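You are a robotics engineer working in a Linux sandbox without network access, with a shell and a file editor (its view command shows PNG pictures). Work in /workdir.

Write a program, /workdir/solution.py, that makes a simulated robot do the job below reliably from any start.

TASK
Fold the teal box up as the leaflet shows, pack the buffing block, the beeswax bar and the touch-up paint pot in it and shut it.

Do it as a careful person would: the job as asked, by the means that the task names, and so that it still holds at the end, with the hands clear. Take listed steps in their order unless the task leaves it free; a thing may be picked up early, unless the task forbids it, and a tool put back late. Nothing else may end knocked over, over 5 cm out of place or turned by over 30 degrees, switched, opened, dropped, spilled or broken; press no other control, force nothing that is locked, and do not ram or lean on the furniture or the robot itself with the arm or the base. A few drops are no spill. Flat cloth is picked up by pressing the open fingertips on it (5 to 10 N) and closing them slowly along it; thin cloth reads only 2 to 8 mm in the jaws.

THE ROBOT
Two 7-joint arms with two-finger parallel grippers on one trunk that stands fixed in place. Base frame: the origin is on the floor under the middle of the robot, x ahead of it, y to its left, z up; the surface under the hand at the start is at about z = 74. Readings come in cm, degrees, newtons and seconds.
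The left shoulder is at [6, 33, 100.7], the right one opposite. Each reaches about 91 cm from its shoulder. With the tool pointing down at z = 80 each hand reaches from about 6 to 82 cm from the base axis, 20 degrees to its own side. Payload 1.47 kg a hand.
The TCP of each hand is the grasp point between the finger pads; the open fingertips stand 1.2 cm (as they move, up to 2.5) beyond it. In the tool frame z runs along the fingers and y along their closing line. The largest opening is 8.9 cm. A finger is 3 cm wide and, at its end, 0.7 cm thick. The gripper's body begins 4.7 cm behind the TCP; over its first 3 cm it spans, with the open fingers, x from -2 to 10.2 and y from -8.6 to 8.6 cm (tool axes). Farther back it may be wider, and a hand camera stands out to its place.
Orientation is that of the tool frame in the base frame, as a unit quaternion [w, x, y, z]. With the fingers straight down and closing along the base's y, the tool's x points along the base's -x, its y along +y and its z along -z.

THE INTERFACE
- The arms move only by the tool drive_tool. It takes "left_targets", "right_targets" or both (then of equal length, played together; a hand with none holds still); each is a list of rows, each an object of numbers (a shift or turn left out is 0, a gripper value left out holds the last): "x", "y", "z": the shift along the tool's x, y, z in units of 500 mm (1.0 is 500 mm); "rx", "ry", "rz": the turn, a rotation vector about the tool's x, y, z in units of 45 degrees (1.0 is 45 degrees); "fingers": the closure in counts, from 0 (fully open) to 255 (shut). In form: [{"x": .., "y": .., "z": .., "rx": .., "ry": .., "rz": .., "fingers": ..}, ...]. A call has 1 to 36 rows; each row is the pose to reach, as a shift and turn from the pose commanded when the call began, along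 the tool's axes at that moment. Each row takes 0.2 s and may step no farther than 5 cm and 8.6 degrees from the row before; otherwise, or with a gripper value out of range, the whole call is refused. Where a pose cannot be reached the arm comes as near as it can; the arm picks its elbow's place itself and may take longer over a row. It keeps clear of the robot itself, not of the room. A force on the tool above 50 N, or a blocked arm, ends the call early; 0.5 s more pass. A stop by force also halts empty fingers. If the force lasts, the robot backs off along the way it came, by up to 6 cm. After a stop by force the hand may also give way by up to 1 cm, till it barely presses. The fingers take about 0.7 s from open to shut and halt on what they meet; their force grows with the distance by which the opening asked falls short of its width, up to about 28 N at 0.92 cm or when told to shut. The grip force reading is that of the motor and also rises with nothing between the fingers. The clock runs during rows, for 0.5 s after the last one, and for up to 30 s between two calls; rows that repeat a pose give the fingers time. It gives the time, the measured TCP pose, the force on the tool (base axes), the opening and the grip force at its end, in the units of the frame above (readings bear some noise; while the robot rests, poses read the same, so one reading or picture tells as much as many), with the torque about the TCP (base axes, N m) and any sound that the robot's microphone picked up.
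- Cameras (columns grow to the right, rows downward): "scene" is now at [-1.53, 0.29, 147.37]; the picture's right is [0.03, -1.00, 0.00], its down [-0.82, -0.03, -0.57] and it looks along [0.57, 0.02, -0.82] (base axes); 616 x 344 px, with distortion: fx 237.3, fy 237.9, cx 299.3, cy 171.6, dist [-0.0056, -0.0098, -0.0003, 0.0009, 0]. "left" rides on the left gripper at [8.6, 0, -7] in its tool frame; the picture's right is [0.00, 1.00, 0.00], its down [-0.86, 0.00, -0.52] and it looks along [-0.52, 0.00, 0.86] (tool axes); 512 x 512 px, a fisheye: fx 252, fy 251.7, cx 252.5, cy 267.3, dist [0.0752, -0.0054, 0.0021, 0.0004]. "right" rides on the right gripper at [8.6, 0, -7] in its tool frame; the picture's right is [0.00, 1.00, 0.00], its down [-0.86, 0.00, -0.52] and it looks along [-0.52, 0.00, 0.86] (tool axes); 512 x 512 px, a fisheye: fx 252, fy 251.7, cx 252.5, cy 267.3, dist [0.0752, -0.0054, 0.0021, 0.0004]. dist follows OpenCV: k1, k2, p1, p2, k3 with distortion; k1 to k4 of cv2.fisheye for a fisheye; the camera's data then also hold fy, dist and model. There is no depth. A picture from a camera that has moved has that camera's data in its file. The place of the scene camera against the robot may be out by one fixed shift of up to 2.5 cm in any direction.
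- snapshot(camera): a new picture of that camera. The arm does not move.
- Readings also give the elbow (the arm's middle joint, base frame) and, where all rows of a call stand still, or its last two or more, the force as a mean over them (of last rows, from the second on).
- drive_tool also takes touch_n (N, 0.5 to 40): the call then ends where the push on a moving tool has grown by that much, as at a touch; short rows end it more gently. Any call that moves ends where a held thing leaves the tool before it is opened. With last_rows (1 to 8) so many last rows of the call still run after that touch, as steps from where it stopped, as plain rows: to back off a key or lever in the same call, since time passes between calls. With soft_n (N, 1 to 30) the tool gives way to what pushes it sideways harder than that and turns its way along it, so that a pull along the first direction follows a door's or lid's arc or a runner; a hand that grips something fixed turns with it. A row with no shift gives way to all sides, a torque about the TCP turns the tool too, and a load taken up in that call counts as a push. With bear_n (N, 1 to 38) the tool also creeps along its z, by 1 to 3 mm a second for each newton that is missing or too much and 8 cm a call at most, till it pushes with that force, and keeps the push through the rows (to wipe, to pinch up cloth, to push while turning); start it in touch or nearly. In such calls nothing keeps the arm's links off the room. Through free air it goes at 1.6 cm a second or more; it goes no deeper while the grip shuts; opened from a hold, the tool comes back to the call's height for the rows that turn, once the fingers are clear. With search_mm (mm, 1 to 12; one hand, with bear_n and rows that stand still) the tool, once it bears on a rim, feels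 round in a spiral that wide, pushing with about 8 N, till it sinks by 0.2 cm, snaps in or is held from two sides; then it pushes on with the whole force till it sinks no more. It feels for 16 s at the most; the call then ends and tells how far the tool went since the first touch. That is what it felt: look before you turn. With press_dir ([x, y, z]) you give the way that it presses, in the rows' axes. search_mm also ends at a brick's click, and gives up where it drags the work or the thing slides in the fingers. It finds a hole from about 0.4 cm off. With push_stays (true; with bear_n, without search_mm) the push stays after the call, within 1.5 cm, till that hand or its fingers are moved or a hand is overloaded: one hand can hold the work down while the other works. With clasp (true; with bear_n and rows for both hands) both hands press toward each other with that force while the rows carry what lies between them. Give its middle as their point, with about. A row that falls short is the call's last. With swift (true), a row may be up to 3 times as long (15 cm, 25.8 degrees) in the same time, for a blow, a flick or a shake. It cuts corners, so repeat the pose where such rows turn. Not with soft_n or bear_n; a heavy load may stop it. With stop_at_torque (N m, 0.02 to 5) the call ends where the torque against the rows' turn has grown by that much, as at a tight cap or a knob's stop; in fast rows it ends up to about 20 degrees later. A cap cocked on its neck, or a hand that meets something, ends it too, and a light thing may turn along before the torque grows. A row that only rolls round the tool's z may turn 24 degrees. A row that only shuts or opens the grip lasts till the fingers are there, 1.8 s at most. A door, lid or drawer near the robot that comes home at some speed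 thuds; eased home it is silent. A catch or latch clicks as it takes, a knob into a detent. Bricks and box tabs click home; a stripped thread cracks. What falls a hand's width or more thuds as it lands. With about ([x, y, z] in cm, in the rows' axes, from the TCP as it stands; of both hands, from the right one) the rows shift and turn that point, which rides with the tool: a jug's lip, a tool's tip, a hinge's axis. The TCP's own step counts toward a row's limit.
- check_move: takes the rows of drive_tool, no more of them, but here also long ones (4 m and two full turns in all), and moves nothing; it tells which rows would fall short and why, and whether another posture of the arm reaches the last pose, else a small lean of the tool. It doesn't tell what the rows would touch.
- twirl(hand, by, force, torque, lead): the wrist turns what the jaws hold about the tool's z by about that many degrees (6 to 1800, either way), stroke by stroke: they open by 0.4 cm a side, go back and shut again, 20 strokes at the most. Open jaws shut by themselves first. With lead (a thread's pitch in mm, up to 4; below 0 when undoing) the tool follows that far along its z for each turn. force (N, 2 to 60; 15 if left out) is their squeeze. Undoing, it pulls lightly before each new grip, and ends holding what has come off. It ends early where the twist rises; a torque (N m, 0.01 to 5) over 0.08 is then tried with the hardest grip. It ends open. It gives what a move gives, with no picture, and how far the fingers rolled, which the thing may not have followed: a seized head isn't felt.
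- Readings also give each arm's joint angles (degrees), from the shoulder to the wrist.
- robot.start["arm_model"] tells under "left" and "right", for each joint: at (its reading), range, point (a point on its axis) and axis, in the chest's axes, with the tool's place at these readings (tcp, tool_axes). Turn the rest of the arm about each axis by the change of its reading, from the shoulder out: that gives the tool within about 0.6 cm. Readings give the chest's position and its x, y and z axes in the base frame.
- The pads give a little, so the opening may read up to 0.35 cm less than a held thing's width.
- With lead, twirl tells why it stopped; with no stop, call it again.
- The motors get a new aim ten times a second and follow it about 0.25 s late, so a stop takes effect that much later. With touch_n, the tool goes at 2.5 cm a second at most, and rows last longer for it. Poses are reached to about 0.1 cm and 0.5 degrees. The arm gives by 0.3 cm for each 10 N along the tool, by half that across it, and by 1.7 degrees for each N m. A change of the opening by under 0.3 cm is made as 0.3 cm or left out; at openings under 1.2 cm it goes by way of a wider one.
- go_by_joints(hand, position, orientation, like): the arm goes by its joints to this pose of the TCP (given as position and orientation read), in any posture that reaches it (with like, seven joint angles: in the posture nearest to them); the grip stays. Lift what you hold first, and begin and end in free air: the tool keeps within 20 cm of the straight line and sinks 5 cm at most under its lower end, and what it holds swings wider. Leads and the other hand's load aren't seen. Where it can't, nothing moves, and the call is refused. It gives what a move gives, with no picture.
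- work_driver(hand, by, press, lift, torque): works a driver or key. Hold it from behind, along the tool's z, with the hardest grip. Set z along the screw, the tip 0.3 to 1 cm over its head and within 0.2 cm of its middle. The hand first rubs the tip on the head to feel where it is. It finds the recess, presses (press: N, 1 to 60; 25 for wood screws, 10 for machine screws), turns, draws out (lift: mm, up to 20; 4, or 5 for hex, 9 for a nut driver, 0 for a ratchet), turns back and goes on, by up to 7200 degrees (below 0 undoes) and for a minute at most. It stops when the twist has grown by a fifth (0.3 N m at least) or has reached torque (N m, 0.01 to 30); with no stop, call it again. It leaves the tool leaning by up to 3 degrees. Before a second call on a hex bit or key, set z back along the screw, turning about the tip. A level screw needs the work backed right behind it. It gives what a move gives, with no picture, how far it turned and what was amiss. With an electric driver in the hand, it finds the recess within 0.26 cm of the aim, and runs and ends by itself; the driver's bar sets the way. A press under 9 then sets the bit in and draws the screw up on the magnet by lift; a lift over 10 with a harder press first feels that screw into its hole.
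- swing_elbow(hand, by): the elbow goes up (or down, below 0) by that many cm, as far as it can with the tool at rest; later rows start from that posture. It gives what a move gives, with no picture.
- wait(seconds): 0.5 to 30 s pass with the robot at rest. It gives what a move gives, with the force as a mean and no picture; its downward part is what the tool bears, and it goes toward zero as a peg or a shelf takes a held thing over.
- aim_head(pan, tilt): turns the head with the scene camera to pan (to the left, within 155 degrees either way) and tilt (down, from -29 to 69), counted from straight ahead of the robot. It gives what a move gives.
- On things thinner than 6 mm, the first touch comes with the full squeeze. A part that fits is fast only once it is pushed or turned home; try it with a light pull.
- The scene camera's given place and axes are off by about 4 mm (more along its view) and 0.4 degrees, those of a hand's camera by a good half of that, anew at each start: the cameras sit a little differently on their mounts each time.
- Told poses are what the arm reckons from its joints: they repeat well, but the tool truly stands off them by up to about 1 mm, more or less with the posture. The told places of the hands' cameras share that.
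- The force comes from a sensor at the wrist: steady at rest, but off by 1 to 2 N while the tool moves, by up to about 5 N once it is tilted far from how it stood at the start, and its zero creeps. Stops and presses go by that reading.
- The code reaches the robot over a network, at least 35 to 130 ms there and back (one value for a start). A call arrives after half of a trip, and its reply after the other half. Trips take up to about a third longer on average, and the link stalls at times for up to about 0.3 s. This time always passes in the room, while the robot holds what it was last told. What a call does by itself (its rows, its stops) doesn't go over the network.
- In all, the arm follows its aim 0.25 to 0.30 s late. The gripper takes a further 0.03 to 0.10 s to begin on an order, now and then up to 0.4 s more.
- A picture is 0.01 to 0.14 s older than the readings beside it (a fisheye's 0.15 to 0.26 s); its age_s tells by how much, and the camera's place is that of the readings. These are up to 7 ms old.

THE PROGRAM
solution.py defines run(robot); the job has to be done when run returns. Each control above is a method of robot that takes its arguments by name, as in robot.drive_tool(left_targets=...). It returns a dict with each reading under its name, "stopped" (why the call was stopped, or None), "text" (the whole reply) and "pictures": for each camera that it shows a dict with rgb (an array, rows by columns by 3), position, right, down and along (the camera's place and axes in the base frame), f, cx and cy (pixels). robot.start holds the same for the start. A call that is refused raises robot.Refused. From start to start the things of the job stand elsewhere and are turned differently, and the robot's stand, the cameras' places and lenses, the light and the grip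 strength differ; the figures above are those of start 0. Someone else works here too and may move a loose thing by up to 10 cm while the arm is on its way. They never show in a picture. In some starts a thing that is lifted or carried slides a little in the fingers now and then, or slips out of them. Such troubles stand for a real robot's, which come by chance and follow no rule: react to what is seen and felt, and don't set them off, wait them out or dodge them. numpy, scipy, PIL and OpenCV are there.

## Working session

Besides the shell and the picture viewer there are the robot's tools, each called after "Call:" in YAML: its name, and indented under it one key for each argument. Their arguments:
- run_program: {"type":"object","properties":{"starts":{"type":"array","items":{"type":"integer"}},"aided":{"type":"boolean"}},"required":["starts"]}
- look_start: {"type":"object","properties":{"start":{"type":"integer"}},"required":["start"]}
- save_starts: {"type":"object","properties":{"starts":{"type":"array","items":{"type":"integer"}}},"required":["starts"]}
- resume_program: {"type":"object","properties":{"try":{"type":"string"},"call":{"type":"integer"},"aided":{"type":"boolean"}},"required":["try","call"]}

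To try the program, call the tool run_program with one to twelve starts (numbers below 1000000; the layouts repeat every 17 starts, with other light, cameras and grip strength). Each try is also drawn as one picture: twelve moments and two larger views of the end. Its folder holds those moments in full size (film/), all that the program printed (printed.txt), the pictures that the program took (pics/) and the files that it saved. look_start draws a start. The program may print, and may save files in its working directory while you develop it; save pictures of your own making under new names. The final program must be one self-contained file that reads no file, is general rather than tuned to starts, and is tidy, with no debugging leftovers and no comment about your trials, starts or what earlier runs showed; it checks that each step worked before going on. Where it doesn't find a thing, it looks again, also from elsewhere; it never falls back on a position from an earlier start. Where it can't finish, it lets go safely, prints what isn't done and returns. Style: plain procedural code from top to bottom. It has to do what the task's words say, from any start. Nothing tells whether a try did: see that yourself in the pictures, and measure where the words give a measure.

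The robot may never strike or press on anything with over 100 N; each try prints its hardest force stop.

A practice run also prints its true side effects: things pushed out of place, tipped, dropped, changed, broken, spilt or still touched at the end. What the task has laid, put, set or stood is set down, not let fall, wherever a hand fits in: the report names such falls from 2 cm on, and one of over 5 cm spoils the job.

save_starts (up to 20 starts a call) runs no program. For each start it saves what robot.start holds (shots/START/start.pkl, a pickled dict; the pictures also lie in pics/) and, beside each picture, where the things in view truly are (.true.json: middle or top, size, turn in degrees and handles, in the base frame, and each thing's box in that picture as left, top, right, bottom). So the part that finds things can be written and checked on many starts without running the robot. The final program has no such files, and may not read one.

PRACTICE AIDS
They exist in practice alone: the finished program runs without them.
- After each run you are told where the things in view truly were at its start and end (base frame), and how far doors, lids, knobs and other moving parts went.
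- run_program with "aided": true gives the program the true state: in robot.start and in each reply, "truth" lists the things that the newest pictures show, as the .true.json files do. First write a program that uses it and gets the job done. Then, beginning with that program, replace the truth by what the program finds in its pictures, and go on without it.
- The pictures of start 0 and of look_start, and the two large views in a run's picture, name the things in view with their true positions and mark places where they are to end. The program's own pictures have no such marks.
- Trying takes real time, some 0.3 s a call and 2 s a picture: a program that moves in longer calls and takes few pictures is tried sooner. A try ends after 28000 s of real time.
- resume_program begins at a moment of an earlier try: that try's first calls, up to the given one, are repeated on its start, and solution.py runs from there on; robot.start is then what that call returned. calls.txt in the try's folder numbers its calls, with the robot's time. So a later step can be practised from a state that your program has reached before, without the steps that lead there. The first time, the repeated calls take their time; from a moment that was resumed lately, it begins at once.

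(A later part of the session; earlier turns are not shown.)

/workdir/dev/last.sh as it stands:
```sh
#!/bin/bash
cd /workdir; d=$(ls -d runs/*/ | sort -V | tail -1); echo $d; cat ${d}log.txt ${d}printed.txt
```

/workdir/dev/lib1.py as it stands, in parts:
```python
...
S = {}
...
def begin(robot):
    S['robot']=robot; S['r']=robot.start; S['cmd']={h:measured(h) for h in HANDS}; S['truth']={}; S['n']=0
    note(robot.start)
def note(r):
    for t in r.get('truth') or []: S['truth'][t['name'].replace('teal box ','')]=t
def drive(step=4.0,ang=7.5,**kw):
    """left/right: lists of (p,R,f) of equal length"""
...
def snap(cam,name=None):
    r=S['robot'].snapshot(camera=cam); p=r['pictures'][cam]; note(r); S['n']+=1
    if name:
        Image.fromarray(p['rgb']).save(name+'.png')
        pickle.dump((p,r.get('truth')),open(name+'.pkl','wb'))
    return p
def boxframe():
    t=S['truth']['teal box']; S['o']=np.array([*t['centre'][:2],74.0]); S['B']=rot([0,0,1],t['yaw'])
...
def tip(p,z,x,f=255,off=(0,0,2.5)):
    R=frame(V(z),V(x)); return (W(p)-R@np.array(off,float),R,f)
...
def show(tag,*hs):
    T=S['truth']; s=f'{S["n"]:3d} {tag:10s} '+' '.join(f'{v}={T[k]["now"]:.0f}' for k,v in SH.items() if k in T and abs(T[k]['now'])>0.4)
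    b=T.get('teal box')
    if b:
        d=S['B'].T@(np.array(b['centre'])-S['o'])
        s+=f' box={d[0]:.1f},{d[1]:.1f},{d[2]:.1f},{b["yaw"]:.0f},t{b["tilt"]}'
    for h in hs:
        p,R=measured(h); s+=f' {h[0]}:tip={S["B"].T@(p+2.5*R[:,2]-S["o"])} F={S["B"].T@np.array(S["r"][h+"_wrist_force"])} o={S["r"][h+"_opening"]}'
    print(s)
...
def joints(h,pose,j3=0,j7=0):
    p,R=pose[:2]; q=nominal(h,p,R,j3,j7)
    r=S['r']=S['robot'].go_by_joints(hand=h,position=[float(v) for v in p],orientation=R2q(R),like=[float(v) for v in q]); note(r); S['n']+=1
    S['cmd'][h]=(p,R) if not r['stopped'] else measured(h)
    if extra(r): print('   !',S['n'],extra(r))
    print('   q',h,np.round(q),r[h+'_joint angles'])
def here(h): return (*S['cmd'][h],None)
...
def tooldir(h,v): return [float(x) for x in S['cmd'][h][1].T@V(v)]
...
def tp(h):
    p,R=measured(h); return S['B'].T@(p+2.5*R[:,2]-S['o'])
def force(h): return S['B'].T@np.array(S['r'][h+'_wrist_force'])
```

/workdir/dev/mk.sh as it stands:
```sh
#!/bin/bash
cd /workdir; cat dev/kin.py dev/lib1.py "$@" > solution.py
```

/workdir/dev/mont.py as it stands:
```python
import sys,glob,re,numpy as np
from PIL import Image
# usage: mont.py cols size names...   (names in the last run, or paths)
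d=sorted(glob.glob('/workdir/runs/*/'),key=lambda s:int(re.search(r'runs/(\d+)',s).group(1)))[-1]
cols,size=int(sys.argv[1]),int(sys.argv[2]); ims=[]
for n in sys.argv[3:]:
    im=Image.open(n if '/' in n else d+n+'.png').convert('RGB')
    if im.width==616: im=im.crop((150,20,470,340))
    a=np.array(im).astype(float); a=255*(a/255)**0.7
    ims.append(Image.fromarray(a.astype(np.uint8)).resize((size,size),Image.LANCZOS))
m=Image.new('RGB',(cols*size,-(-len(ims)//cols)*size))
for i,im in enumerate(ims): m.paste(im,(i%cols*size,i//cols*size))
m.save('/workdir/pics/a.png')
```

View /workdir/pics/a.png

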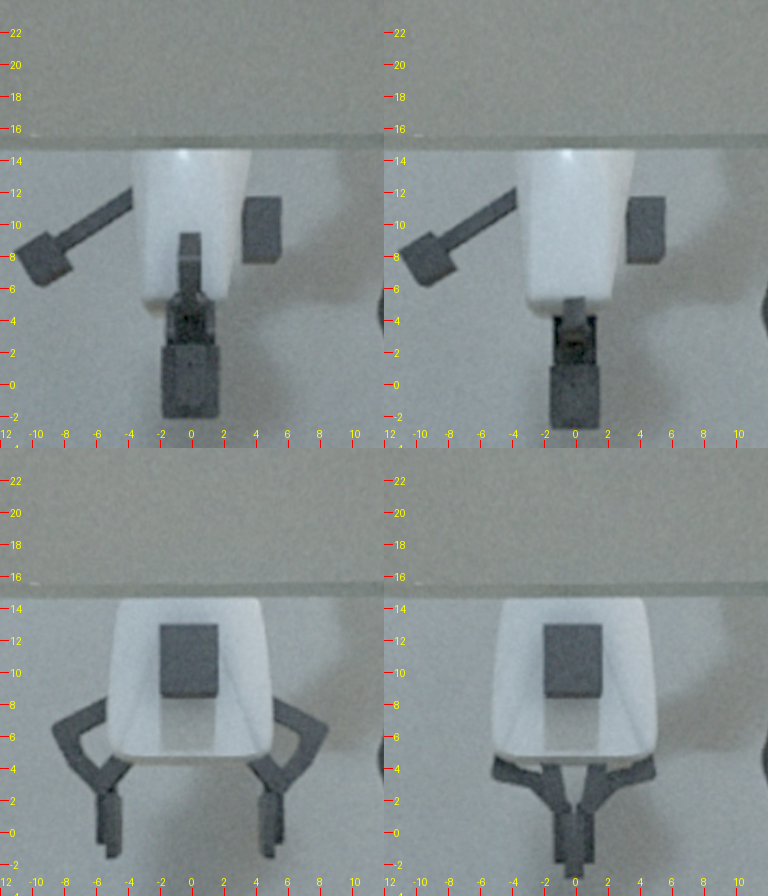

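```bash
cd /workdir
for r in 012 013 014 015; do echo == $r; cat runs/${r}_start10/log.txt | cut -c1-190 | tail -32; done; ls runs/015_start10
```

```text
== 012
   q left [  6. -10.   0. 137.   0.  53.  92.] [5.5, -10.0, 0.8, 136.8, 0.0, 53.3, 92.3]
   q right [ 36.   1.  -0. 125.   0.  54. 130.] [26.9, 1.3, 9.1, 124.3, -0.4, 54.6, 130.2]
  6 (14.2, 0)   box=0.0,0.0,0.1,-94,t0 l:tip=[-15.67   1.98  -0.04] F=[ 0.21 -0.09  0.2 ] o=0.0 r:tip=[15.62  1.99  0.06] F=[ 0.01 -0.1   0.1 ] o=0.0
  7 (13.45, 0)  box=0.0,0.0,0.1,-94,t0 l:tip=[-14.92   2.01   0.05] F=[-0.29 -0.22  0.1 ] o=0.0 r:tip=[14.89  1.97 -0.01] F=[ 0.9  -0.04  0.4 ] o=0.0
  8 (13.0, 0)   box=0.1,0.0,0.1,-94,t0 l:tip=[-14.88   1.97   0.03] F=[-7.6  -1.63  3.  ] o=0.0 r:tip=[14.93  2.02 -0.03] F=[ 7.05 -0.41  3.1 ] o=0.0
  9 (12.9, 0.5) BW=-1 box=0.1,0.1,0.5,-94,t0 l:tip=[-14.81   1.99   0.39] F=[-8.71 -0.11 -0.4 ] o=0.0 r:tip=[14.99  2.04  0.24] F=[ 8.93 -0.08 -0.2 ] o=0.0
 10 (12.6, 0.8) RS=1 BW=-1 box=0.1,0.1,0.7,-94,t0 l:tip=[-14.82   1.98   0.72] F=[-12.93  -0.    -0.2 ] o=0.0 r:tip=[14.95  2.09  0.52] F=[13.25 -0.28 -0.5 ] o=0.0
 11 (12.3, 1.0) LS=4 RS=4 BW=-0 box=0.2,0.1,0.5,-94,t0 l:tip=[-14.76   1.99   0.87] F=[-17.15   0.1   -0.2 ] o=0.0 r:tip=[15.    2.11  0.6 ] F=[17.47 -0.38 -0.4 ] o=0.0
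 12 (12.0, 1.3) LS=15 RS=11 box=0.1,0.1,0.1,-94,t0 l:tip=[-14.6    2.03   1.31] F=[-20.21  -0.51   0.9 ] o=0.0 r:tip=[14.86  2.08  0.88] F=[19.95 -0.01  0.2 ] o=0.0
 13 (11.6, 1.6) LS=20 RS=13 box=0.1,0.1,0.1,-94,t0 l:tip=[-14.5    2.04   1.64] F=[-25.96  -1.51   4.3 ] o=0.0 r:tip=[14.86  2.08  1.06] F=[25.78 -0.3   1.6 ] o=0.0
 14 (11.2, 1.8) LS=25 RS=15 box=0.1,0.1,0.1,-94,t0 l:tip=[-14.32   2.02   2.08] F=[-29.19  -2.54   8.8 ] o=0.0 r:tip=[14.79  2.11  1.24] F=[30.88 -1.55  3.2 ] o=0.0
 15 (10.6, 1.8) LS=29 RS=14 box=0.1,0.2,0.1,-94,t0 l:tip=[-14.17   2.04   2.39] F=[-38.38  -5.99  16.3 ] o=0.0 r:tip=[14.8   2.12  1.19] F=[40.14 -3.51  6.1 ] o=0.0
   ! 16 stopped in row 3 (left hand): the force on the tool passed its limit at 52 N (the readings are from after the stop); the commanded pose is now the measured one
 16 (10, 1.8)  LS=11 RS=1 box=-0.2,0.2,0.2,-94,t0 l:tip=[-13.98   2.08   2.47] F=[ 0.09  0.21 -0.2 ] o=0.0 r:tip=[14.74  2.14  1.  ] F=[-0.55 -0.74 -0.4 ] o=0.0
 17 (9.4, 1.8) LS=11 RS=1 box=-0.2,0.2,0.2,-94,t0 l:tip=[-10.9    2.06   1.88] F=[-0.01  0.1  -0.1 ] o=0.0 r:tip=[10.88  2.1   1.74] F=[ 0.11 -0.19  0.2 ] o=0.0
 18 (8.8, 1.8) LS=11 RS=1 box=-0.2,0.2,0.2,-94,t0 l:tip=[-10.35   2.1    1.89] F=[ 0.   0.  -0.1] o=0.0 r:tip=[10.35  2.07  1.75] F=[ 0.11 -0.19 -0.1 ] o=0.0
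 21 (12, 1.8)  LS=11 RS=1 box=-0.2,0.2,0.2,-94,t0 l:tip=[-13.53   2.     1.9 ] F=[ 0.22 -0.29  0.3 ] o=0.0 r:tip=[13.47  2.03  1.78] F=[ 0.13 -0.39  0.  ] o=0.0
== 013
   q left [  6. -10.   0. 137.   0.  53.  92.] [6.6, -10.1, -0.4, 136.9, -0.1, 53.0, 92.4]
   q right [ 36.   1.  -0. 125.   0.  54. 130.] [28.3, 1.3, 7.7, 124.4, -0.3, 54.4, 129.9]
  6 (14.2, 0)   box=0.0,0.0,0.1,-94,t0 l:tip=[-15.62   2.    -0.06] F=[0.1  0.01 0.  ] o=0.0 r:tip=[15.64  2.02  0.04] F=[ 0.01 -0.1   0.3 ] o=0.0
  7 (13.45, 0)  box=0.0,0.0,0.2,-94,t0 l:tip=[-14.92   1.96  -0.02] F=[-0.3  -0.02  0.  ] o=0.0 r:tip=[14.87  2.   -0.02] F=[ 0.61 -0.16  0.1 ] o=0.0
  8 (13.0, 0)   box=0.1,0.1,0.1,-94,t0 l:tip=[-14.87   1.98   0.02] F=[-7.09 -0.4   0.7 ] o=0.0 r:tip=[14.91  2.01 -0.02] F=[ 7.07 -0.81  3.1 ] o=0.0
  9 (12.7, 0.6) LS=1 RS=1 BW=-1 box=0.2,0.0,0.5,-94,t0 l:tip=[-14.74   1.88   0.5 ] F=[-12.03  -0.04  -0.4 ] o=0.0 r:tip=[15.03  2.03  0.28] F=[12.25 -0.25 -0.4 ] o=0.0
 10 (12.3, 1.0) LS=6 RS=5 box=0.2,0.1,0.4,-93,t0 l:tip=[-14.69   1.9    0.89] F=[-16.93  -0.18  -0.2 ] o=0.0 r:tip=[15.01  2.11  0.57] F=[17.15 -0.1  -0.4 ] o=0.0
 11 (12.05, 1.4) LS=16 RS=11 box=0.2,0.1,0.2,-94,t0 l:tip=[-14.57   1.93   1.31] F=[-19.15   0.06   0.6 ] o=0.0 r:tip=[14.91  2.07  0.9 ] F=[19.67 -0.33  0.1 ] o=0.0
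 12 (12.05, 1.9) LS=23 RS=18 box=0.1,0.1,0.1,-94,t0 l:tip=[-14.4    1.95   1.89] F=[-16.06   0.28   1.8 ] o=0.0 r:tip=[14.76  2.04  1.48] F=[17.24  0.    0.5 ] o=0.0
 13 (11.9, 2.5) LS=32 RS=29 box=0.1,0.1,0.1,-94,t0 l:tip=[-14.08   1.95   2.56] F=[-14.37  -0.9    3.8 ] o=0.0 r:tip=[14.37  2.08  2.32] F=[15.62 -1.11  3.4 ] o=0.0
 14 (11.4, 3.1) LS=44 RS=42 box=0.1,0.1,0.1,-94,t0 l:tip=[-13.49   1.99   3.34] F=[-13.27  -2.33   7.1 ] o=0.0 r:tip=[13.73  2.11  3.2 ] F=[16.46 -3.16  9.  ] o=0.0
 15 (10.6, 3.3) LS=55 RS=59 box=0.1,0.2,0.1,-94,t0 l:tip=[-12.82   2.02   3.93] F=[-15.22  -5.98  15.  ] o=0.0 r:tip=[12.63  2.15  4.1 ] F=[16.44 -5.67 19.8 ] o=0.0
 16 (9.6, 3.3) LS=73 RS=84 box=0.1,0.2,0.1,-94,t0 l:tip=[-11.5    2.11   4.55] F=[-12.54  -9.9   27.9 ] o=0.0 r:tip=[10.74  2.2   4.74] F=[ 6.16 -6.39 23.4 ] o=0.0
 17 (8.7, 3.3) LS=91 RS=98 box=0.1,0.2,0.1,-94,t0 l:tip=[-9.99  2.17  4.78] F=[ -3.   -11.54  31.1 ] o=0.0 r:tip=[9.52 2.21 4.76] F=[ 0.74 -3.46 19.9 ] o=0.0
 20 (12, 3.2)  LS=44 RS=45 box=0.1,0.2,0.1,-94,t0 l:tip=[-13.49   2.13   3.35] F=[-3.52  0.15  3.7 ] o=0.0 r:tip=[13.55  2.16  3.42] F=[5.04 1.05 4.7 ] o=0.0
 21 (8.0, 3.2) LS=104 RS=108 box=0.1,0.2,0.1,-94,t0 l:tip=[-8.93  2.16  4.68] F=[  3.46 -10.78  29.1 ] o=0.0 r:tip=[8.73 2.19 4.6 ] F=[-2.06 -3.45 17.6 ] o=0.0
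 22 (11, 3.2)  LS=54 RS=57 box=0.1,0.2,0.1,-94,t0 l:tip=[-12.84   2.15   3.9 ] F=[-9.48 -3.47 13.1 ] o=0.0 r:tip=[12.74  2.2   4.02] F=[12.28 -3.65 17.7 ] o=0.0
 23 (7.4, 3.2) LS=113 RS=115 box=0.1,0.3,0.1,-94,t0 l:tip=[-8.19  2.23  4.45] F=[ 5.89 -6.81 23.2 ] o=0.0 r:tip=[8.15 2.19 4.39] F=[-3.5  -1.55 14.9 ] o=0.0
 24 (11, 3.2)  LS=54 RS=58 box=0.1,0.3,0.1,-94,t0 l:tip=[-12.82   2.19   3.92] F=[-9.2  -3.15 13.3 ] o=0.0 r:tip=[12.69  2.19  4.04] F=[10.85 -3.25 16.7 ] o=0.0
 25 (6.8, 3.2) LS=120 RS=122 box=0.1,0.3,0.1,-94,t0 l:tip=[-7.64  2.26  4.2 ] F=[ 7.03 -4.42 18.1 ] o=0.0 r:tip=[7.62 2.21 4.15] F=[-3.22  0.18 10.9 ] o=0.0
 26 (11, 3.2)  LS=55 RS=58 box=0.1,0.3,0.1,-94,t0 l:tip=[-12.79   2.23   3.95] F=[-9.44 -2.66 14.  ] o=0.0 r:tip=[12.73  2.22  4.05] F=[10.97 -3.44 17.4 ] o=0.0
 27 (6.2, 3.2) LS=127 RS=128 box=0.1,0.3,0.1,-94,t0 l:tip=[-7.19  2.28  3.92] F=[ 4.69 -1.08 11.5 ] o=0.0 r:tip=[7.24 2.22 3.91] F=[-2.45  0.63  7.7 ] o=0.0
 28 (11, 3.2)  LS=56 RS=58 box=0.1,0.3,0.1,-94,t0 l:tip=[-12.8    2.28   3.91] F=[-9.4  -1.76 14.  ] o=0.0 r:tip=[12.72  2.25  4.04] F=[11.81 -4.09 18.5 ] o=0.0
 29 (5.6, 3.2) LS=133 RS=134 box=0.1,0.3,0.1,-94,t0 l:tip=[-6.86  2.31  3.68] F=[1.63 2.52 5.8 ] o=0.0 r:tip=[6.83 2.21 3.58] F=[-0.5   1.47  4.1 ] o=0.0
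 30 (11, 3.2)  LS=69 RS=132 box=5.5,-0.5,0.1,-86,t0 l:tip=[-12.51   1.95   3.15] F=[ 0.21 -0.09  0.1 ] o=0.0 r:tip=[12.06  2.1   3.69] F=[-2.37 -0.47  5.7 ] o=0.0
== 014
   q left [  6. -10.   0. 137.   0.  53.  92.] [5.5, -10.0, 0.8, 136.8, 0.0, 53.3, 92.3]
   q right [ 36.   1.  -0. 125.   0.  54. 130.] [26.9, 1.3, 9.1, 124.3, -0.4, 54.6, 130.2]
  6 [13.  0.]   box=0.1,0.1,0.2,-94,t0 l:tip=[-14.88   2.02   0.  ] F=[-7.62 -0.03  0.2 ] o=0.0 r:tip=[14.9   2.02 -0.05] F=[ 7.24 -1.8   3.7 ] o=0.0
  7 [10.73  3.59] LS=58 RS=58 box=0.1,0.1,0.1,-94,t0 l:tip=[-12.66   2.07   4.06] F=[-10.57  -3.65   9.8 ] o=0.0 r:tip=[12.73  2.07  4.05] F=[12.84 -4.42 12.5 ] o=0.0
  8 [11.2  5.5] LS=25 RS=25 box=-0.1,0.2,0.1,-94,t0 l:tip=[-12.67   2.01   5.45] F=[0.29 0.12 0.  ] o=0.0 r:tip=[12.61  1.97  5.5 ] F=[ 0.01 -0.1   0.  ] o=0.0
  8 wait 10    LS=25 RS=25 box=-0.1,0.2,0.1,-94,t0 r:tip=[12.61  1.97  5.53] F=[ 0.01 -0.1  -0.2 ] o=0.0
  9 [8.8 2.5]  LS=87 RS=88 BW=1 box=-0.1,0.2,0.5,-94,t3 l:tip=[-10.44   1.97   2.43] F=[-3.6  -0.15 -0.5 ] o=0.0 r:tip=[10.46  2.02  2.46] F=[ 3.53 -0.25  1.6 ] o=0.0
 10 [12.   2.5] LS=49 RS=46 box=-0.1,0.1,0.2,-94,t0 l:tip=[-13.45   1.99   2.48] F=[-0.01  0.1  -0.3 ] o=0.0 r:tip=[13.42  1.94  2.52] F=[-0.09 -0.21 -0.2 ] o=0.0
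 11 [8.8 2.5]  LS=90 RS=88 box=-0.0,0.2,0.1,-94,t0 l:tip=[-10.4    2.01   2.56] F=[-3.33  0.37  0.9 ] o=0.0 r:tip=[10.32  2.03  2.54] F=[3.09 0.32 1.4 ] o=0.0
 11 wait 10    LS=90 RS=88 box=-0.0,0.2,0.1,-94,t0 r:tip=[10.28  2.02  2.54] F=[2.88 0.4  1.2 ] o=0.0
 11 wait 20    LS=90 RS=89 box=-0.0,0.2,0.1,-94,t0 r:tip=[10.28  2.01  2.54] F=[2.67 0.49 1.3 ] o=0.0
 12 [12.   2.5] LS=51 RS=51 box=-0.0,0.1,0.2,-94,t0 l:tip=[-13.41   2.02   2.52] F=[ 0.42 -0.27  0.1 ] o=0.0 r:tip=[13.45  1.93  2.48] F=[ 0.3   0.02 -0.1 ] o=0.0
 12 wait 10    LS=51 RS=51 box=-0.0,0.1,0.2,-94,t0 r:tip=[13.47  1.98  2.49] F=[0.09 0.11 0.1 ] o=0.0
 13 [8.2 3.2]  LS=99 RS=99 box=-0.0,0.1,0.1,-94,t0 l:tip=[-9.78  2.01  3.21] F=[-3.95  0.53  0.6 ] o=0.0 r:tip=[9.76 2.03 3.21] F=[4.19 0.29 1.4 ] o=0.0
 14 [11.   3.2] LS=62 RS=62 box=0.0,0.0,0.3,-94,t0 l:tip=[-12.47   2.01   3.21] F=[ 0.11 -0.19  0.  ] o=0.0 r:tip=[12.49  1.96  3.21] F=[ 0.2   0.01 -0.3 ] o=0.0
 15 [7.7 3.2]  LS=107 RS=107 box=-0.0,0.1,0.2,-94,t0 l:tip=[-9.31  2.01  3.14] F=[-4.12  0.11 -0.1 ] o=0.0 r:tip=[9.33 2.02 3.12] F=[ 4.42 -0.19  0.  ] o=0.0
 16 [11.   3.2] LS=62 RS=62 box=0.0,0.0,0.2,-94,t0 l:tip=[-12.5    1.97   3.2 ] F=[-0.29 -0.22  0.1 ] o=0.0 r:tip=[12.48  1.96  3.23] F=[ 0.61 -0.06  0.2 ] o=0.0
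 17 [7.2 3.2]  LS=116 RS=116 box=0.0,0.0,0.3,-94,t0 l:tip=[-8.83  1.93  3.16] F=[-4.51 -0.01 -0.3 ] o=0.0 r:tip=[8.9  1.97 3.05] F=[ 4.82 -0.06 -0.2 ] o=0.0
 18 [11.   3.2] LS=63 RS=62 box=0.0,0.0,0.2,-94,t0 l:tip=[-12.45   2.03   3.2 ] F=[ 0.11 -0.19  0.1 ] o=0.0 r:tip=[12.43  2.04  3.24] F=[0.1  0.01 0.2 ] o=0.0
 19 [6.7 3.2]  LS=124 RS=121 box=-0.1,-0.0,0.1,-94,t0 l:tip=[-8.27  1.99  3.23] F=[-3.52  0.15  0.2 ] o=0.0 r:tip=[8.34 2.01 3.13] F=[ 3.61 -0.05  0.1 ] o=0.0
 20 [11.   3.2] LS=63 RS=62 box=0.0,0.0,0.2,-94,t0 l:tip=[-12.48   1.94   3.19] F=[ 0.21 -0.09  0.  ] o=0.0 r:tip=[12.48  1.99  3.23] F=[-0.1  -0.01  0.1 ] o=0.0
 21 [6.2 3.2]  LS=131 RS=126 box=-0.2,0.1,0.1,-94,t0 l:tip=[-7.77  2.01  3.23] F=[-3.28 -0.33  0.8 ] o=0.0 r:tip=[7.77 2.02 3.21] F=[3.38 0.44 1.  ] o=0.0
 22 [11.   3.2] LS=67 RS=66 box=-0.1,-0.0,0.2,-94,t0 l:tip=[-12.49   2.     3.17] F=[ 0.21 -0.09  0.2 ] o=0.0 r:tip=[12.45  2.01  3.21] F=[ 0.11 -0.19  0.1 ] o=0.0
== 015
   q left [  6. -10.   0. 137.   0.  53.  92.] [5.5, -10.0, 0.8, 136.8, 0.0, 53.3, 92.3]
   q right [ 36.   1.  -0. 125.   0.  54. 130.] [29.7, 1.2, 6.3, 124.5, -0.3, 54.2, 130.0]
  6 [13.  0.]   box=0.1,0.1,0.2,-94,t0 l:tip=[-14.88   1.98  -0.02] F=[-7.39 -0.42  0.6 ] o=0.0 r:tip=[14.93  2.01  0.01] F=[ 7.08 -0.91  3.3 ] o=0.0
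  7 [10.73  3.59] LS=58 RS=56 box=0.1,0.1,0.1,-94,t0 l:tip=[-12.69   2.09   4.05] F=[-10.78  -3.56   9.9 ] o=0.0 r:tip=[12.83  2.07  3.98] F=[13.64 -4.36 12.8 ] o=0.0
  8 [11.2  5.5] LS=25 RS=24 box=0.1,0.1,0.1,-94,t0 l:tip=[-12.67   1.94   5.44] F=[ 0.21 -0.19  0.  ] o=0.0 r:tip=[12.64  1.96  5.48] F=[ 0.21 -0.19 -0.1 ] o=0.0
  9 [8.8 2.5]  LS=87 RS=87 BW=1 box=-0.2,0.2,0.6,-94,t3 l:tip=[-10.49   1.96   2.41] F=[-3.61 -0.05 -0.6 ] o=0.0 r:tip=[10.46  2.01  2.51] F=[3.31 0.03 1.1 ] o=0.0
 10 [14.   2.5] LS=45 RS=42 box=-0.2,0.1,0.2,-94,t0 l:tip=[-15.46   1.96   2.5 ] F=[0.2  0.01 0.1 ] o=0.0 r:tip=[15.44  1.95  2.52] F=[ 0.11 -0.09 -0.1 ] o=0.0
 11 [7.94 3.33] LS=102 RS=100 box=0.1,0.1,0.2,-93,t0 l:tip=[-9.56  1.92  3.3 ] F=[-4.51 -0.01 -0.3 ] o=0.0 r:tip=[9.7  1.95 3.24] F=[ 4.52 -0.18 -0.2 ] o=0.0
 12 [14.   2.5] LS=51 RS=50 box=-0.0,0.1,0.2,-94,t0 l:tip=[-15.48   1.96   2.51] F=[0.4  0.03 0.  ] o=0.0 r:tip=[15.47  1.98  2.51] F=[-0.19 -0.11  0.  ] o=0.0
 13 [7.13 3.03] LS=116 RS=119 box=0.2,0.1,0.2,-93,t0 l:tip=[-8.74  1.94  2.95] F=[-4.51 -0.01 -0.3 ] o=0.0 r:tip=[8.82 2.02 2.93] F=[ 4.42 -0.19  0.  ] o=0.0
 14 [14.   2.5] LS=58 RS=60 box=0.1,0.1,0.2,-94,t0 l:tip=[-15.46   1.92   2.5 ] F=[ 0.3   0.02 -0.1 ] o=0.0 r:tip=[15.49  2.    2.5 ] F=[-0.09 -0.21 -0.2 ] o=0.0
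 15 [6.42 2.54] LS=131 RS=133 box=0.1,0.2,0.1,-94,t0 l:tip=[-8.07  2.02  2.6 ] F=[-3.93  0.23  0.7 ] o=0.0 r:tip=[8.09 1.99 2.53] F=[4.2  0.09 0.9 ] o=0.0
 16 [14.   2.5] LS=66 RS=68 box=0.1,0.1,0.2,-94,t0 l:tip=[-15.48   1.93   2.47] F=[ 0.31 -0.08  0.1 ] o=0.0 r:tip=[15.41  2.02  2.5 ] F=[-0.41  0.07 -0.1 ] o=0.0
 17 [5.87 1.88] LS=139 RS=139 LF=-3 RF=-3 LB=-3 RB=-3 box=-0.0,0.2,0.1,-94,t0 l:tip=[-7.73  2.04  2.31] F=[-10.51  -3.14   9.3 ] o=0.0 r:tip=[7.72 2.   2.28] F=[11.65 -3.2  10.5 ] o=0.0
 18 [14.   2.5] LS=72 RS=73 LF=-1 RF=-1 LB=-1 RB=-1 box=0.1,0.2,0.1,-94,t0 l:tip=[-15.54   1.94   2.46] F=[0.2  0.01 0.1 ] o=0.0 r:tip=[15.43  1.93  2.47] F=[ 0.03 -0.4  -0.1 ] o=0.0
 19 [5.5 1.1]  LS=141 RS=142 LF=-6 RF=-7 LB=-6 RB=-7 box=0.1,0.3,0.1,-94,t0 l:tip=[-7.62  2.08  2.13] F=[-17.23  -8.82  24.3 ] o=0.0 r:tip=[7.66 1.99 2.13] F=[21.65 -8.61 24.2 ] o=0.0
 20 [14.   2.5] LS=77 RS=78 LF=-1 RF=-0 LB=-1 RB=-0 box=0.1,0.2,0.1,-94,t0 l:tip=[-15.48   1.94   2.51] F=[ 0.22 -0.29  0.  ] o=0.0 r:tip=[15.43  1.96  2.49] F=[-0.09 -0.21 -0.1 ] o=0.0
   ! 21 stopped in row 13 (left hand): the force on the tool passed its limit at 51 N (the readings are from after the stop); the commanded pose is now the measured one
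 21 [5.35 0.25] LS=140 RS=140 LF=-8 RF=-8 LB=-8 RB=-9 box=-0.0,0.4,0.1,-94,t0 l:tip=[-7.64  2.17  2.28] F=[-4.16 -2.2   5.7 ] o=0.0 r:tip=[7.59 2.15 2.31] F=[ 5.29 -1.13  5.6 ] o=0.0
 21 wait 5     LS=140 RS=140 LF=-9 RF=-9 LB=-9 RB=-9 box=-0.0,0.4,0.1,-94,t0 r:tip=[7.59 2.19 2.31] F=[ 4.91 -1.36  5.4 ] o=0.0
 22 [14.   2.5] LS=84 RS=83 LF=-4 RF=-4 LB=-4 RB=-4 box=-0.0,0.3,0.1,-94,t0 l:tip=[-15.47   2.01   2.21] F=[0.4  0.03 0.1 ] o=0.0 r:tip=[15.38  2.    2.23] F=[ 0.13 -0.39 -0.2 ] o=0.0
   ! 23 stopped in row 13 (right hand): the force on the tool passed its limit at 55 N (the readings are from after the stop); the commanded pose is now the measured one
 23 [5.35 0.25] LS=142 RS=142 LF=-12 RF=-12 LB=-12 RB=-13 box=-0.0,0.5,0.1,-94,t0 l:tip=[-7.72  2.2   2.15] F=[-3.69 -1.76  6.2 ] o=0.0 r:tip=[7.6  2.2  2.14] F=[ 4.71 -1.37  5.7 ] o=0.0
 23 wait 5     LS=142 RS=142 LF=-13 RF=-13 LB=-13 RB=-13 box=-0.0,0.5,0.1,-94,t0 r:tip=[7.58 2.22 2.14] F=[ 4.39 -1.1   5.7 ] o=0.0
 24 [14.   2.5] LS=84 RS=84 LF=-6 RF=-6 LB=-6 RB=-6 box=-0.0,0.4,0.2,-94,t0 l:tip=[-15.42   1.98   2.21] F=[ 0.22 -0.29  0.3 ] o=0.0 r:tip=[15.39  2.02  2.22] F=[0. 0. 0.] o=0.0
   ! 25 stopped in row 13 (right hand): the force on the tool passed its limit at 54 N (the readings are from after the stop); the commanded pose is now the measured one
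 25 [5.35 0.25] LS=142 RS=142 LF=-14 RF=-14 LB=-14 RB=-14 box=-0.0,0.6,0.1,-94,t0 l:tip=[-7.74  2.19  2.14] F=[-3.56 -2.15  5.2 ] o=0.0 r:tip=[7.64 2.2  2.08] F=[ 4.23 -0.31  4.7 ] o=0.0
 25 wait 5     LS=142 RS=142 LF=-14 RF=-14 LB=-15 RB=-14 box=-0.0,0.6,0.1,-94,t0 r:tip=[7.63 2.22 2.07] F=[ 4.27 -0.9   5.4 ] o=0.0
 26 [14.   2.5] LS=85 RS=85 LF=-6 RF=-6 LB=-6 RB=-6 box=-0.0,0.5,0.1,-94,t0 l:tip=[-15.42   2.     2.14] F=[ 0.33 -0.38  0.2 ] o=0.0 r:tip=[15.39  2.04  2.2 ] F=[0. 0. 0.] o=0.0
 26 wait 30    LS=85 RS=85 LF=-6 RF=-6 LB=-6 RB=-6 box=-0.0,0.5,0.1,-94,t0 r:tip=[15.4   1.97  2.22] F=[-0.01  0.1   0.  ] o=0.0
 26 wait 30    LS=85 RS=85 LF=-6 RF=-6 LB=-6 RB=-6 box=-0.0,0.5,0.1,-94,t0 r:tip=[15.4   1.97  2.22] F=[0.09 0.11 0.  ] o=0.0
calls.txt
film
film.png
log.txt
pics
printed.txt
solution.py
```

```bash
cd /workdir; python3 - <<'EOF'
s=open('dev/lib1.py').read()
s=s.replace("""    for t in r.get('truth') or []: S['truth'][t['name'].replace('teal box ','')]=t""","""    if r.get('truth'):
        for t in S['truth'].values(): t['old']=True
    for t in r.get('truth') or []: S['truth'][t['name'].replace('teal box ','')]=t""")
s=s.replace("""f'{v}={T[k]["now"]:.0f}' for""","""f'{v}={T[k]["now"]:.0f}'+'?'*('old' in T[k]) for""")
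s=s.replace("""s+=f' {h[0]}:tip={S["B"].T@(p+2.5*R[:,2]-S["o"])} F={S["B"].T@np.array(S["r"][h+"_wrist_force"])} o={S["r"][h+"_opening"]}'""","""s+=f' {h[0]}:{fmt(tp(h),2)} F={fmt(force(h),0)}'+(f' o={S["r"][h+"_opening"]}' if S["r"][h+"_opening"]>0.05 else '')""")
s+='''def fmt(v,n=1): return '('+','.join(f'{x:.{n}f}' for x in v)+')'
def wait(t):
    r=S['r']=S['robot'].wait(seconds=t); note(r); S['n']+=1
def cs(a): return np.cos(np.radians(a)),np.sin(np.radians(a))
DOWN=(0,0,-1)
SIDE={'left':-1,'right':1}
def both(pts,**kw):
    return drive(**{h:[p(s) for p in pts] for h,s in SIDE.items()},**kw)
def one(h,pts,**kw): return drive(**{h:pts},**kw)
def count(w): return float(np.clip(255*(1-w/8.87),0,255))
def reach(w): return 1.2+1.3*(1-(w/8.87)**2)
def hold(h,p,x,w=8.87,n=15,z=DOWN,up=9):
    f=count(w); o=(0,0,reach(w))
    one(h,[tip((p[0],p[1],up),z,x,f,o),tip((p[0],p[1],0.7),z,x,f,o)])
    one(h,[here(h)]*4,bear_n=n,push_stays=True,press_dir=tooldir(h,DOWN))
def lift(h,z):
    p,R=S['cmd'][h]; one(h,[(np.array([p[0],p[1],74+z+2.5]),R,None)])
'''
open('dev/lib1.py','w').write(s)
EOF
cat > dev/st.py <<'EOF'
def sides(hold_s=30):
    def P(x,z): return lambda s: tip((s*(x+1.45),2,z),DOWN,(s,0,0))
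    def arc(r,a): return P(8.65+r*cs(a)[0],0.0+r*cs(a)[1])
    for h,s in SIDE.items(): joints(h,P(14.2,12)(s),0,110)
    both([P(14.2,2),P(14.2,0.6),P(14.2,0),P(14.2,0)])
    both([P(13.0,0)],step=0.2)
    both([P(12.7,.6),P(12.3,1),P(12.05,1.4),P(12.05,1.9),P(11.9,2.5),arc(4.15,50),arc(4.15,60)],step=0.3)
    both([P(11.2,5.5),P(14,5.5),P(14,.6)],step=1.5)
    both([P(12,.6),P(10.5,1.5),P(9.5,2),P(8.8,2.5),P(9,3.2),arc(3.3,102),arc(3.3,117),arc(3.37,131)],step=0.6)
    show('sides max','left','right')
    if hold_s: wait(hold_s)
    show('sides held','left','right')
    both([arc(3.4,117),arc(3.4,102),P(9,3.2),P(11.5,3.2),P(12,9)],step=1)
    show('sides')
def ears(s,alpha=76,top=155):
    w,hd=('right','left') if s>0 else ('left','right')
    c,sn=cs(alpha); u=np.array([s*c,0,sn]); n=np.array([-s*sn,0,c]); Y=np.array([0,1.,0])
    one(w,[tip((s*14,0,10),-u,(s,0,0))])
    hold(hd,(-s*5,0),(-s,0,0),w=7)
    for e in (-1,1):
        def P(b,r=3.6,up=1.5,gap=0):
            cb,sb=cs(b); d=1.45*abs(cb)+1.25*abs(sb)+.15+gap
            return tip(np.array([s*8.65,e*7.07,.15])+u*up+n*(r*sb-d*cb)+Y*e*(r*cb+d*sb),-u,(s,0,0))
        one(w,[P(0,up=8,gap=1.5),P(0,gap=1.5)])
        one(w,[P(b) for b in np.arange(0,top+1,top/10)],step=1)
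        show('ear max',w)
        one(w,[P(b) for b in np.arange(top,50,-15)]+[P(55,up=8)],step=2)
        show('ear',w)
    one(w,[tip((s*14,0,10),DOWN,(s,0,0))])
    lift(hd,10)
    one(hd,[tip((-s*14,0,10),DOWN,(-s,0,0))])
def front_lift():
    FAR=(0,1,0)
    one('right',[tip((12,-19.8,12),DOWN,(1,0,0)),tip((4,-19.8,12),DOWN,FAR)])
    hold('left',(-1,3.5),(-1,0,0),w=4,n=20)
    def P(y,z): return tip((4.7,y-1.45,z),DOWN,FAR)
    def arc(r,a): return P(-7.4-r*cs(a)[0],r*cs(a)[1])
    one('right',[P(-18.6,2),P(-18.6,.5),P(-18.6,0),P(-18.6,0)])
    one('right',[P(-17.35,0)],step=0.2); show('bite','right','left')
    for a in (5,10,20,30,45,60):
        one('right',[arc(9.9,a)],step=0.5); show(f'lift {a}','right')
    one('right',[P(-15,11),P(-19,11)]); show('released','right')
EOF
cat > dev/e.py <<'EOF'
def run(robot):
    begin(robot); boxframe()
    sides(); ears(1); ears(-1); snap('scene','s1'); front_lift(); snap('right','r1'); snap('left','l1')
EOF
dev/mk.sh dev/st.py dev/e.py
```

```text
(no output)
```

Call:
run_program:
  starts: [10]
  aided: true

```text
start 10: the program ran to its end; ended at 139 s after 48 calls; force stops 0; side effects: care box is still touched; picture: runs/019_start10/film.png
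truly, at the start (base frame, cm): teal box middle [42.3, 11.4, 74.1], turned -94.0 degrees; buffing block middle [59.4, -12.2, 75.9], turned 97.0 degrees; teal box inside top [42.5, 11.4, 74.3], turned -94.0 degrees; beeswax bar middle [51.5, -13.9, 75.9], turned 108.0 degrees; touch-up paint pot middle [43.7, -15.5, 76.1], turned 102.0 degrees; teal box left back ear middle [52.8, 21.8, 74.1], turned to 0.0 degrees (shut 90.0, open 0.0); teal box left side middle [43.1, 22.4, 74.1], turned to 0.0 degrees (shut 90.0, open 0.0); teal box back wall middle [52.1, 10.7, 74.1], turned to -0.0 degrees (shut 90.0, open 0.0); teal box left lid wing middle [62.4, 20.1, 74.1], turned to 0.0 degrees (shut 90.0, open 0.0); teal box left front ear middle [33.1, 23.1, 74.1], turned to -0.0 degrees (shut 90.0, open 0.0); teal box lid middle [61.4, 10.1, 74.1], turned to 0.0 degrees (shut 90.0, open 0.0); teal box front wall middle [32.5, 12.1, 74.1], turned to -0.0 degrees (shut 90.0, open 0.0); small goods board middle [51.5, -13.9, 74.4], turned 102.0 degrees; teal box wall top middle [29.8, 12.2, 74.1], turned to -0.0 degrees (shut 90.0, open 0.0); teal box right back ear middle [51.3, -0.3, 74.1], turned to 0.0 degrees (shut 90.0, open 0.0); teal box right side middle [41.6, 0.4, 74.1], turned to 0.0 degrees (shut 90.0, open 0.0)
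truly, at the end (base frame, cm): teal box middle [42.8, 9.6, 74.1], turned -93.0 degrees; teal box inside top [43.0, 9.6, 74.3], turned -93.0 degrees; beeswax bar middle [51.5, -13.9, 75.9], turned 108.0 degrees; touch-up paint pot middle [43.7, -15.5, 76.1], turned 102.0 degrees; teal box back wall middle [52.6, 9.2, 74.1], turned to 0.1 degrees (shut 90.0, open 0.0); teal box left side middle [43.3, 20.7, 74.4], turned to 6.2 degrees (shut 90.0, open 0.0); teal box left back ear middle [53.0, 20.2, 74.4], turned to -0.0 degrees (shut 90.0, open 0.0); teal box front wall middle [33.0, 10.1, 74.2], turned to 0.0 degrees (shut 90.0, open 0.0); teal box right side middle [42.3, -1.4, 74.3], turned to 4.0 degrees (shut 90.0, open 0.0); teal box inner wall middle [27.5, 10.3, 74.2], turned to -0.0 degrees (shut 90.0, open 0.0); teal box right back ear middle [52.1, -1.8, 74.3], turned to 0.0 degrees (shut 90.0, open 0.0); teal box left front ear middle [33.3, 21.1, 74.4], turned to -0.0 degrees (shut 90.0, open 0.0); teal box wall top middle [30.2, 10.2, 74.2], turned to -0.0 degrees (shut 90.0, open 0.0); teal box lid middle [61.9, 8.8, 74.2], turned to -0.1 degrees (shut 90.0, open 0.0); teal box left lid wing middle [62.6, 18.8, 74.2], turned to 0.0 degrees (shut 90.0, open 0.0); teal box right front ear middle [32.3, -1.0, 74.3], turned to -0.2 degrees (shut 90.0, open 0.0)
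truly, parts that move: teal box left back ear turns from 90 (shut) to 0 (open) degrees: 0 at the start, 0 to 0 on the way, -0 at the end; teal box left side turns from 90 (shut) to 0 (open) degrees: 0 at the start, 0 to 6.6 on the way, 6.2 at the end; teal box back wall turns from 90 (shut) to 0 (open) degrees: -0 at the start, -0 to 0.1 on the way, 0.1 at the end; teal box left lid wing turns from 90 (shut) to 0 (open) degrees: 0 at the start, 0 to 0 on the way, 0 at the end; teal box left front ear turns from 90 (shut) to 0 (open) degrees: -0 at the start, -0 to -0 on the way, -0 at the end; teal box lid turns from 90 (shut) to 0 (open) degrees: 0 at the start, -0.1 to 0 on the way, -0.1 at the end; teal box front wall turns from 90 (shut) to 0 (open) degrees: -0 at the start, -0 to -0 on the way, 0 at the end; teal box wall top turns from 90 (shut) to 0 (open) degrees: -0 at the start, -0 to -0 on the way, -0 at the end
```

```bash
cd /workdir; dev/last.sh; python3 dev/mont.py 3 420 s1 r1 l1
```

```text
runs/019_start10/
   q left [  9.  -7.   0. 139.   0.  48.  95.] [12.7, -6.9, -3.7, 139.1, -0.8, 47.8, 95.4]
   q right [ 38.   6.  -0. 124.   0.  50. 132.] [31.3, 5.7, 6.4, 124.4, -1.0, 50.0, 132.2]
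  7 sides max  LS=6 RS=4 box=1.8,0.3,0.2,-92,t0 l:(-7.85,2.03,2.50) F=(0,-0,0) r:(7.84,2.00,2.55) F=(0,-0,-0)
  8 sides held LS=6 RS=4 box=1.8,0.3,0.2,-92,t0 l:(-7.88,2.02,2.50) F=(-0,-0,0) r:(7.88,2.01,2.54) F=(0,-0,0)
  9 sides      LS=6 RS=4 box=1.8,0.3,0.2,-92,t0
 14 ear max    LS=6 RS=4 box=1.8,0.3,0.1,-93,t0 r:(5.76,-4.64,2.42) F=(0,-0,0)
 15 ear        LS=6 RS=4 box=1.8,0.3,0.1,-93,t0 r:(8.92,-10.85,8.34) F=(-0,0,-0)
 17 ear max    LS=6 RS=4 box=1.9,0.4,0.1,-93,t0 r:(5.79,4.59,2.38) F=(0,0,-0)
 18 ear        LS=6 RS=4 box=1.9,0.4,0.1,-93,t0 r:(8.92,10.70,8.40) F=(0,0,-0)
   ! 20 stopped in row 2 (left hand): the held thing left the tool; the commanded pose is now the measured one
 26 ear max    LS=6 RS=4 box=1.8,0.5,0.1,-93,t0 l:(-5.79,-4.70,2.37) F=(1,-0,1)
 27 ear        LS=6 RS=4 box=1.8,0.5,0.1,-93,t0 l:(-8.86,-10.82,8.41) F=(1,-0,0)
 29 ear max    LS=6 RS=4 box=1.7,0.5,0.1,-93,t0 l:(-5.76,4.63,2.44) F=(1,-0,1)
 30 ear        LS=6 RS=4 box=1.7,0.5,0.1,-93,t0 l:(-8.86,10.76,8.37) F=(1,-0,0)
   ! 32 stopped in row 3 (right hand): the held thing left the tool; the commanded pose is now the measured one
 39 bite       LS=6 RS=4 box=1.7,0.5,0.1,-93,t0 r:(4.70,-18.85,-0.03) F=(0,-0,-0) l:(-0.94,3.56,0.14) F=(-2,-6,19) o=4.13
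 40 lift 5     LS=6 RS=4 box=1.8,0.5,0.1,-93,t0 r:(4.69,-18.80,0.90) F=(-0,-0,-0)
 41 lift 10    LS=6 RS=4 box=1.8,0.5,0.1,-93,t0 r:(4.72,-18.62,1.69) F=(-0,0,0)
 42 lift 20    LS=6 RS=4 box=1.8,0.6,0.1,-93,t0 r:(4.69,-18.17,3.43) F=(-0,0,0)
 43 lift 30    LS=6 RS=4 box=1.8,0.6,0.1,-93,t0 r:(4.69,-17.46,5.02) F=(-0,-0,-0)
 44 lift 45    LS=6 RS=4 box=1.8,0.6,0.1,-93,t0 r:(4.73,-15.85,7.06) F=(-0,-0,0)
 45 lift 60    LS=6 RS=4 box=1.8,0.6,0.1,-93,t0 r:(4.76,-13.85,8.59) F=(-0,-0,0)
 46 released   LS=6 RS=4 box=1.8,0.6,0.1,-93,t0 r:(4.69,-20.46,11.03) F=(0,0,0)
```

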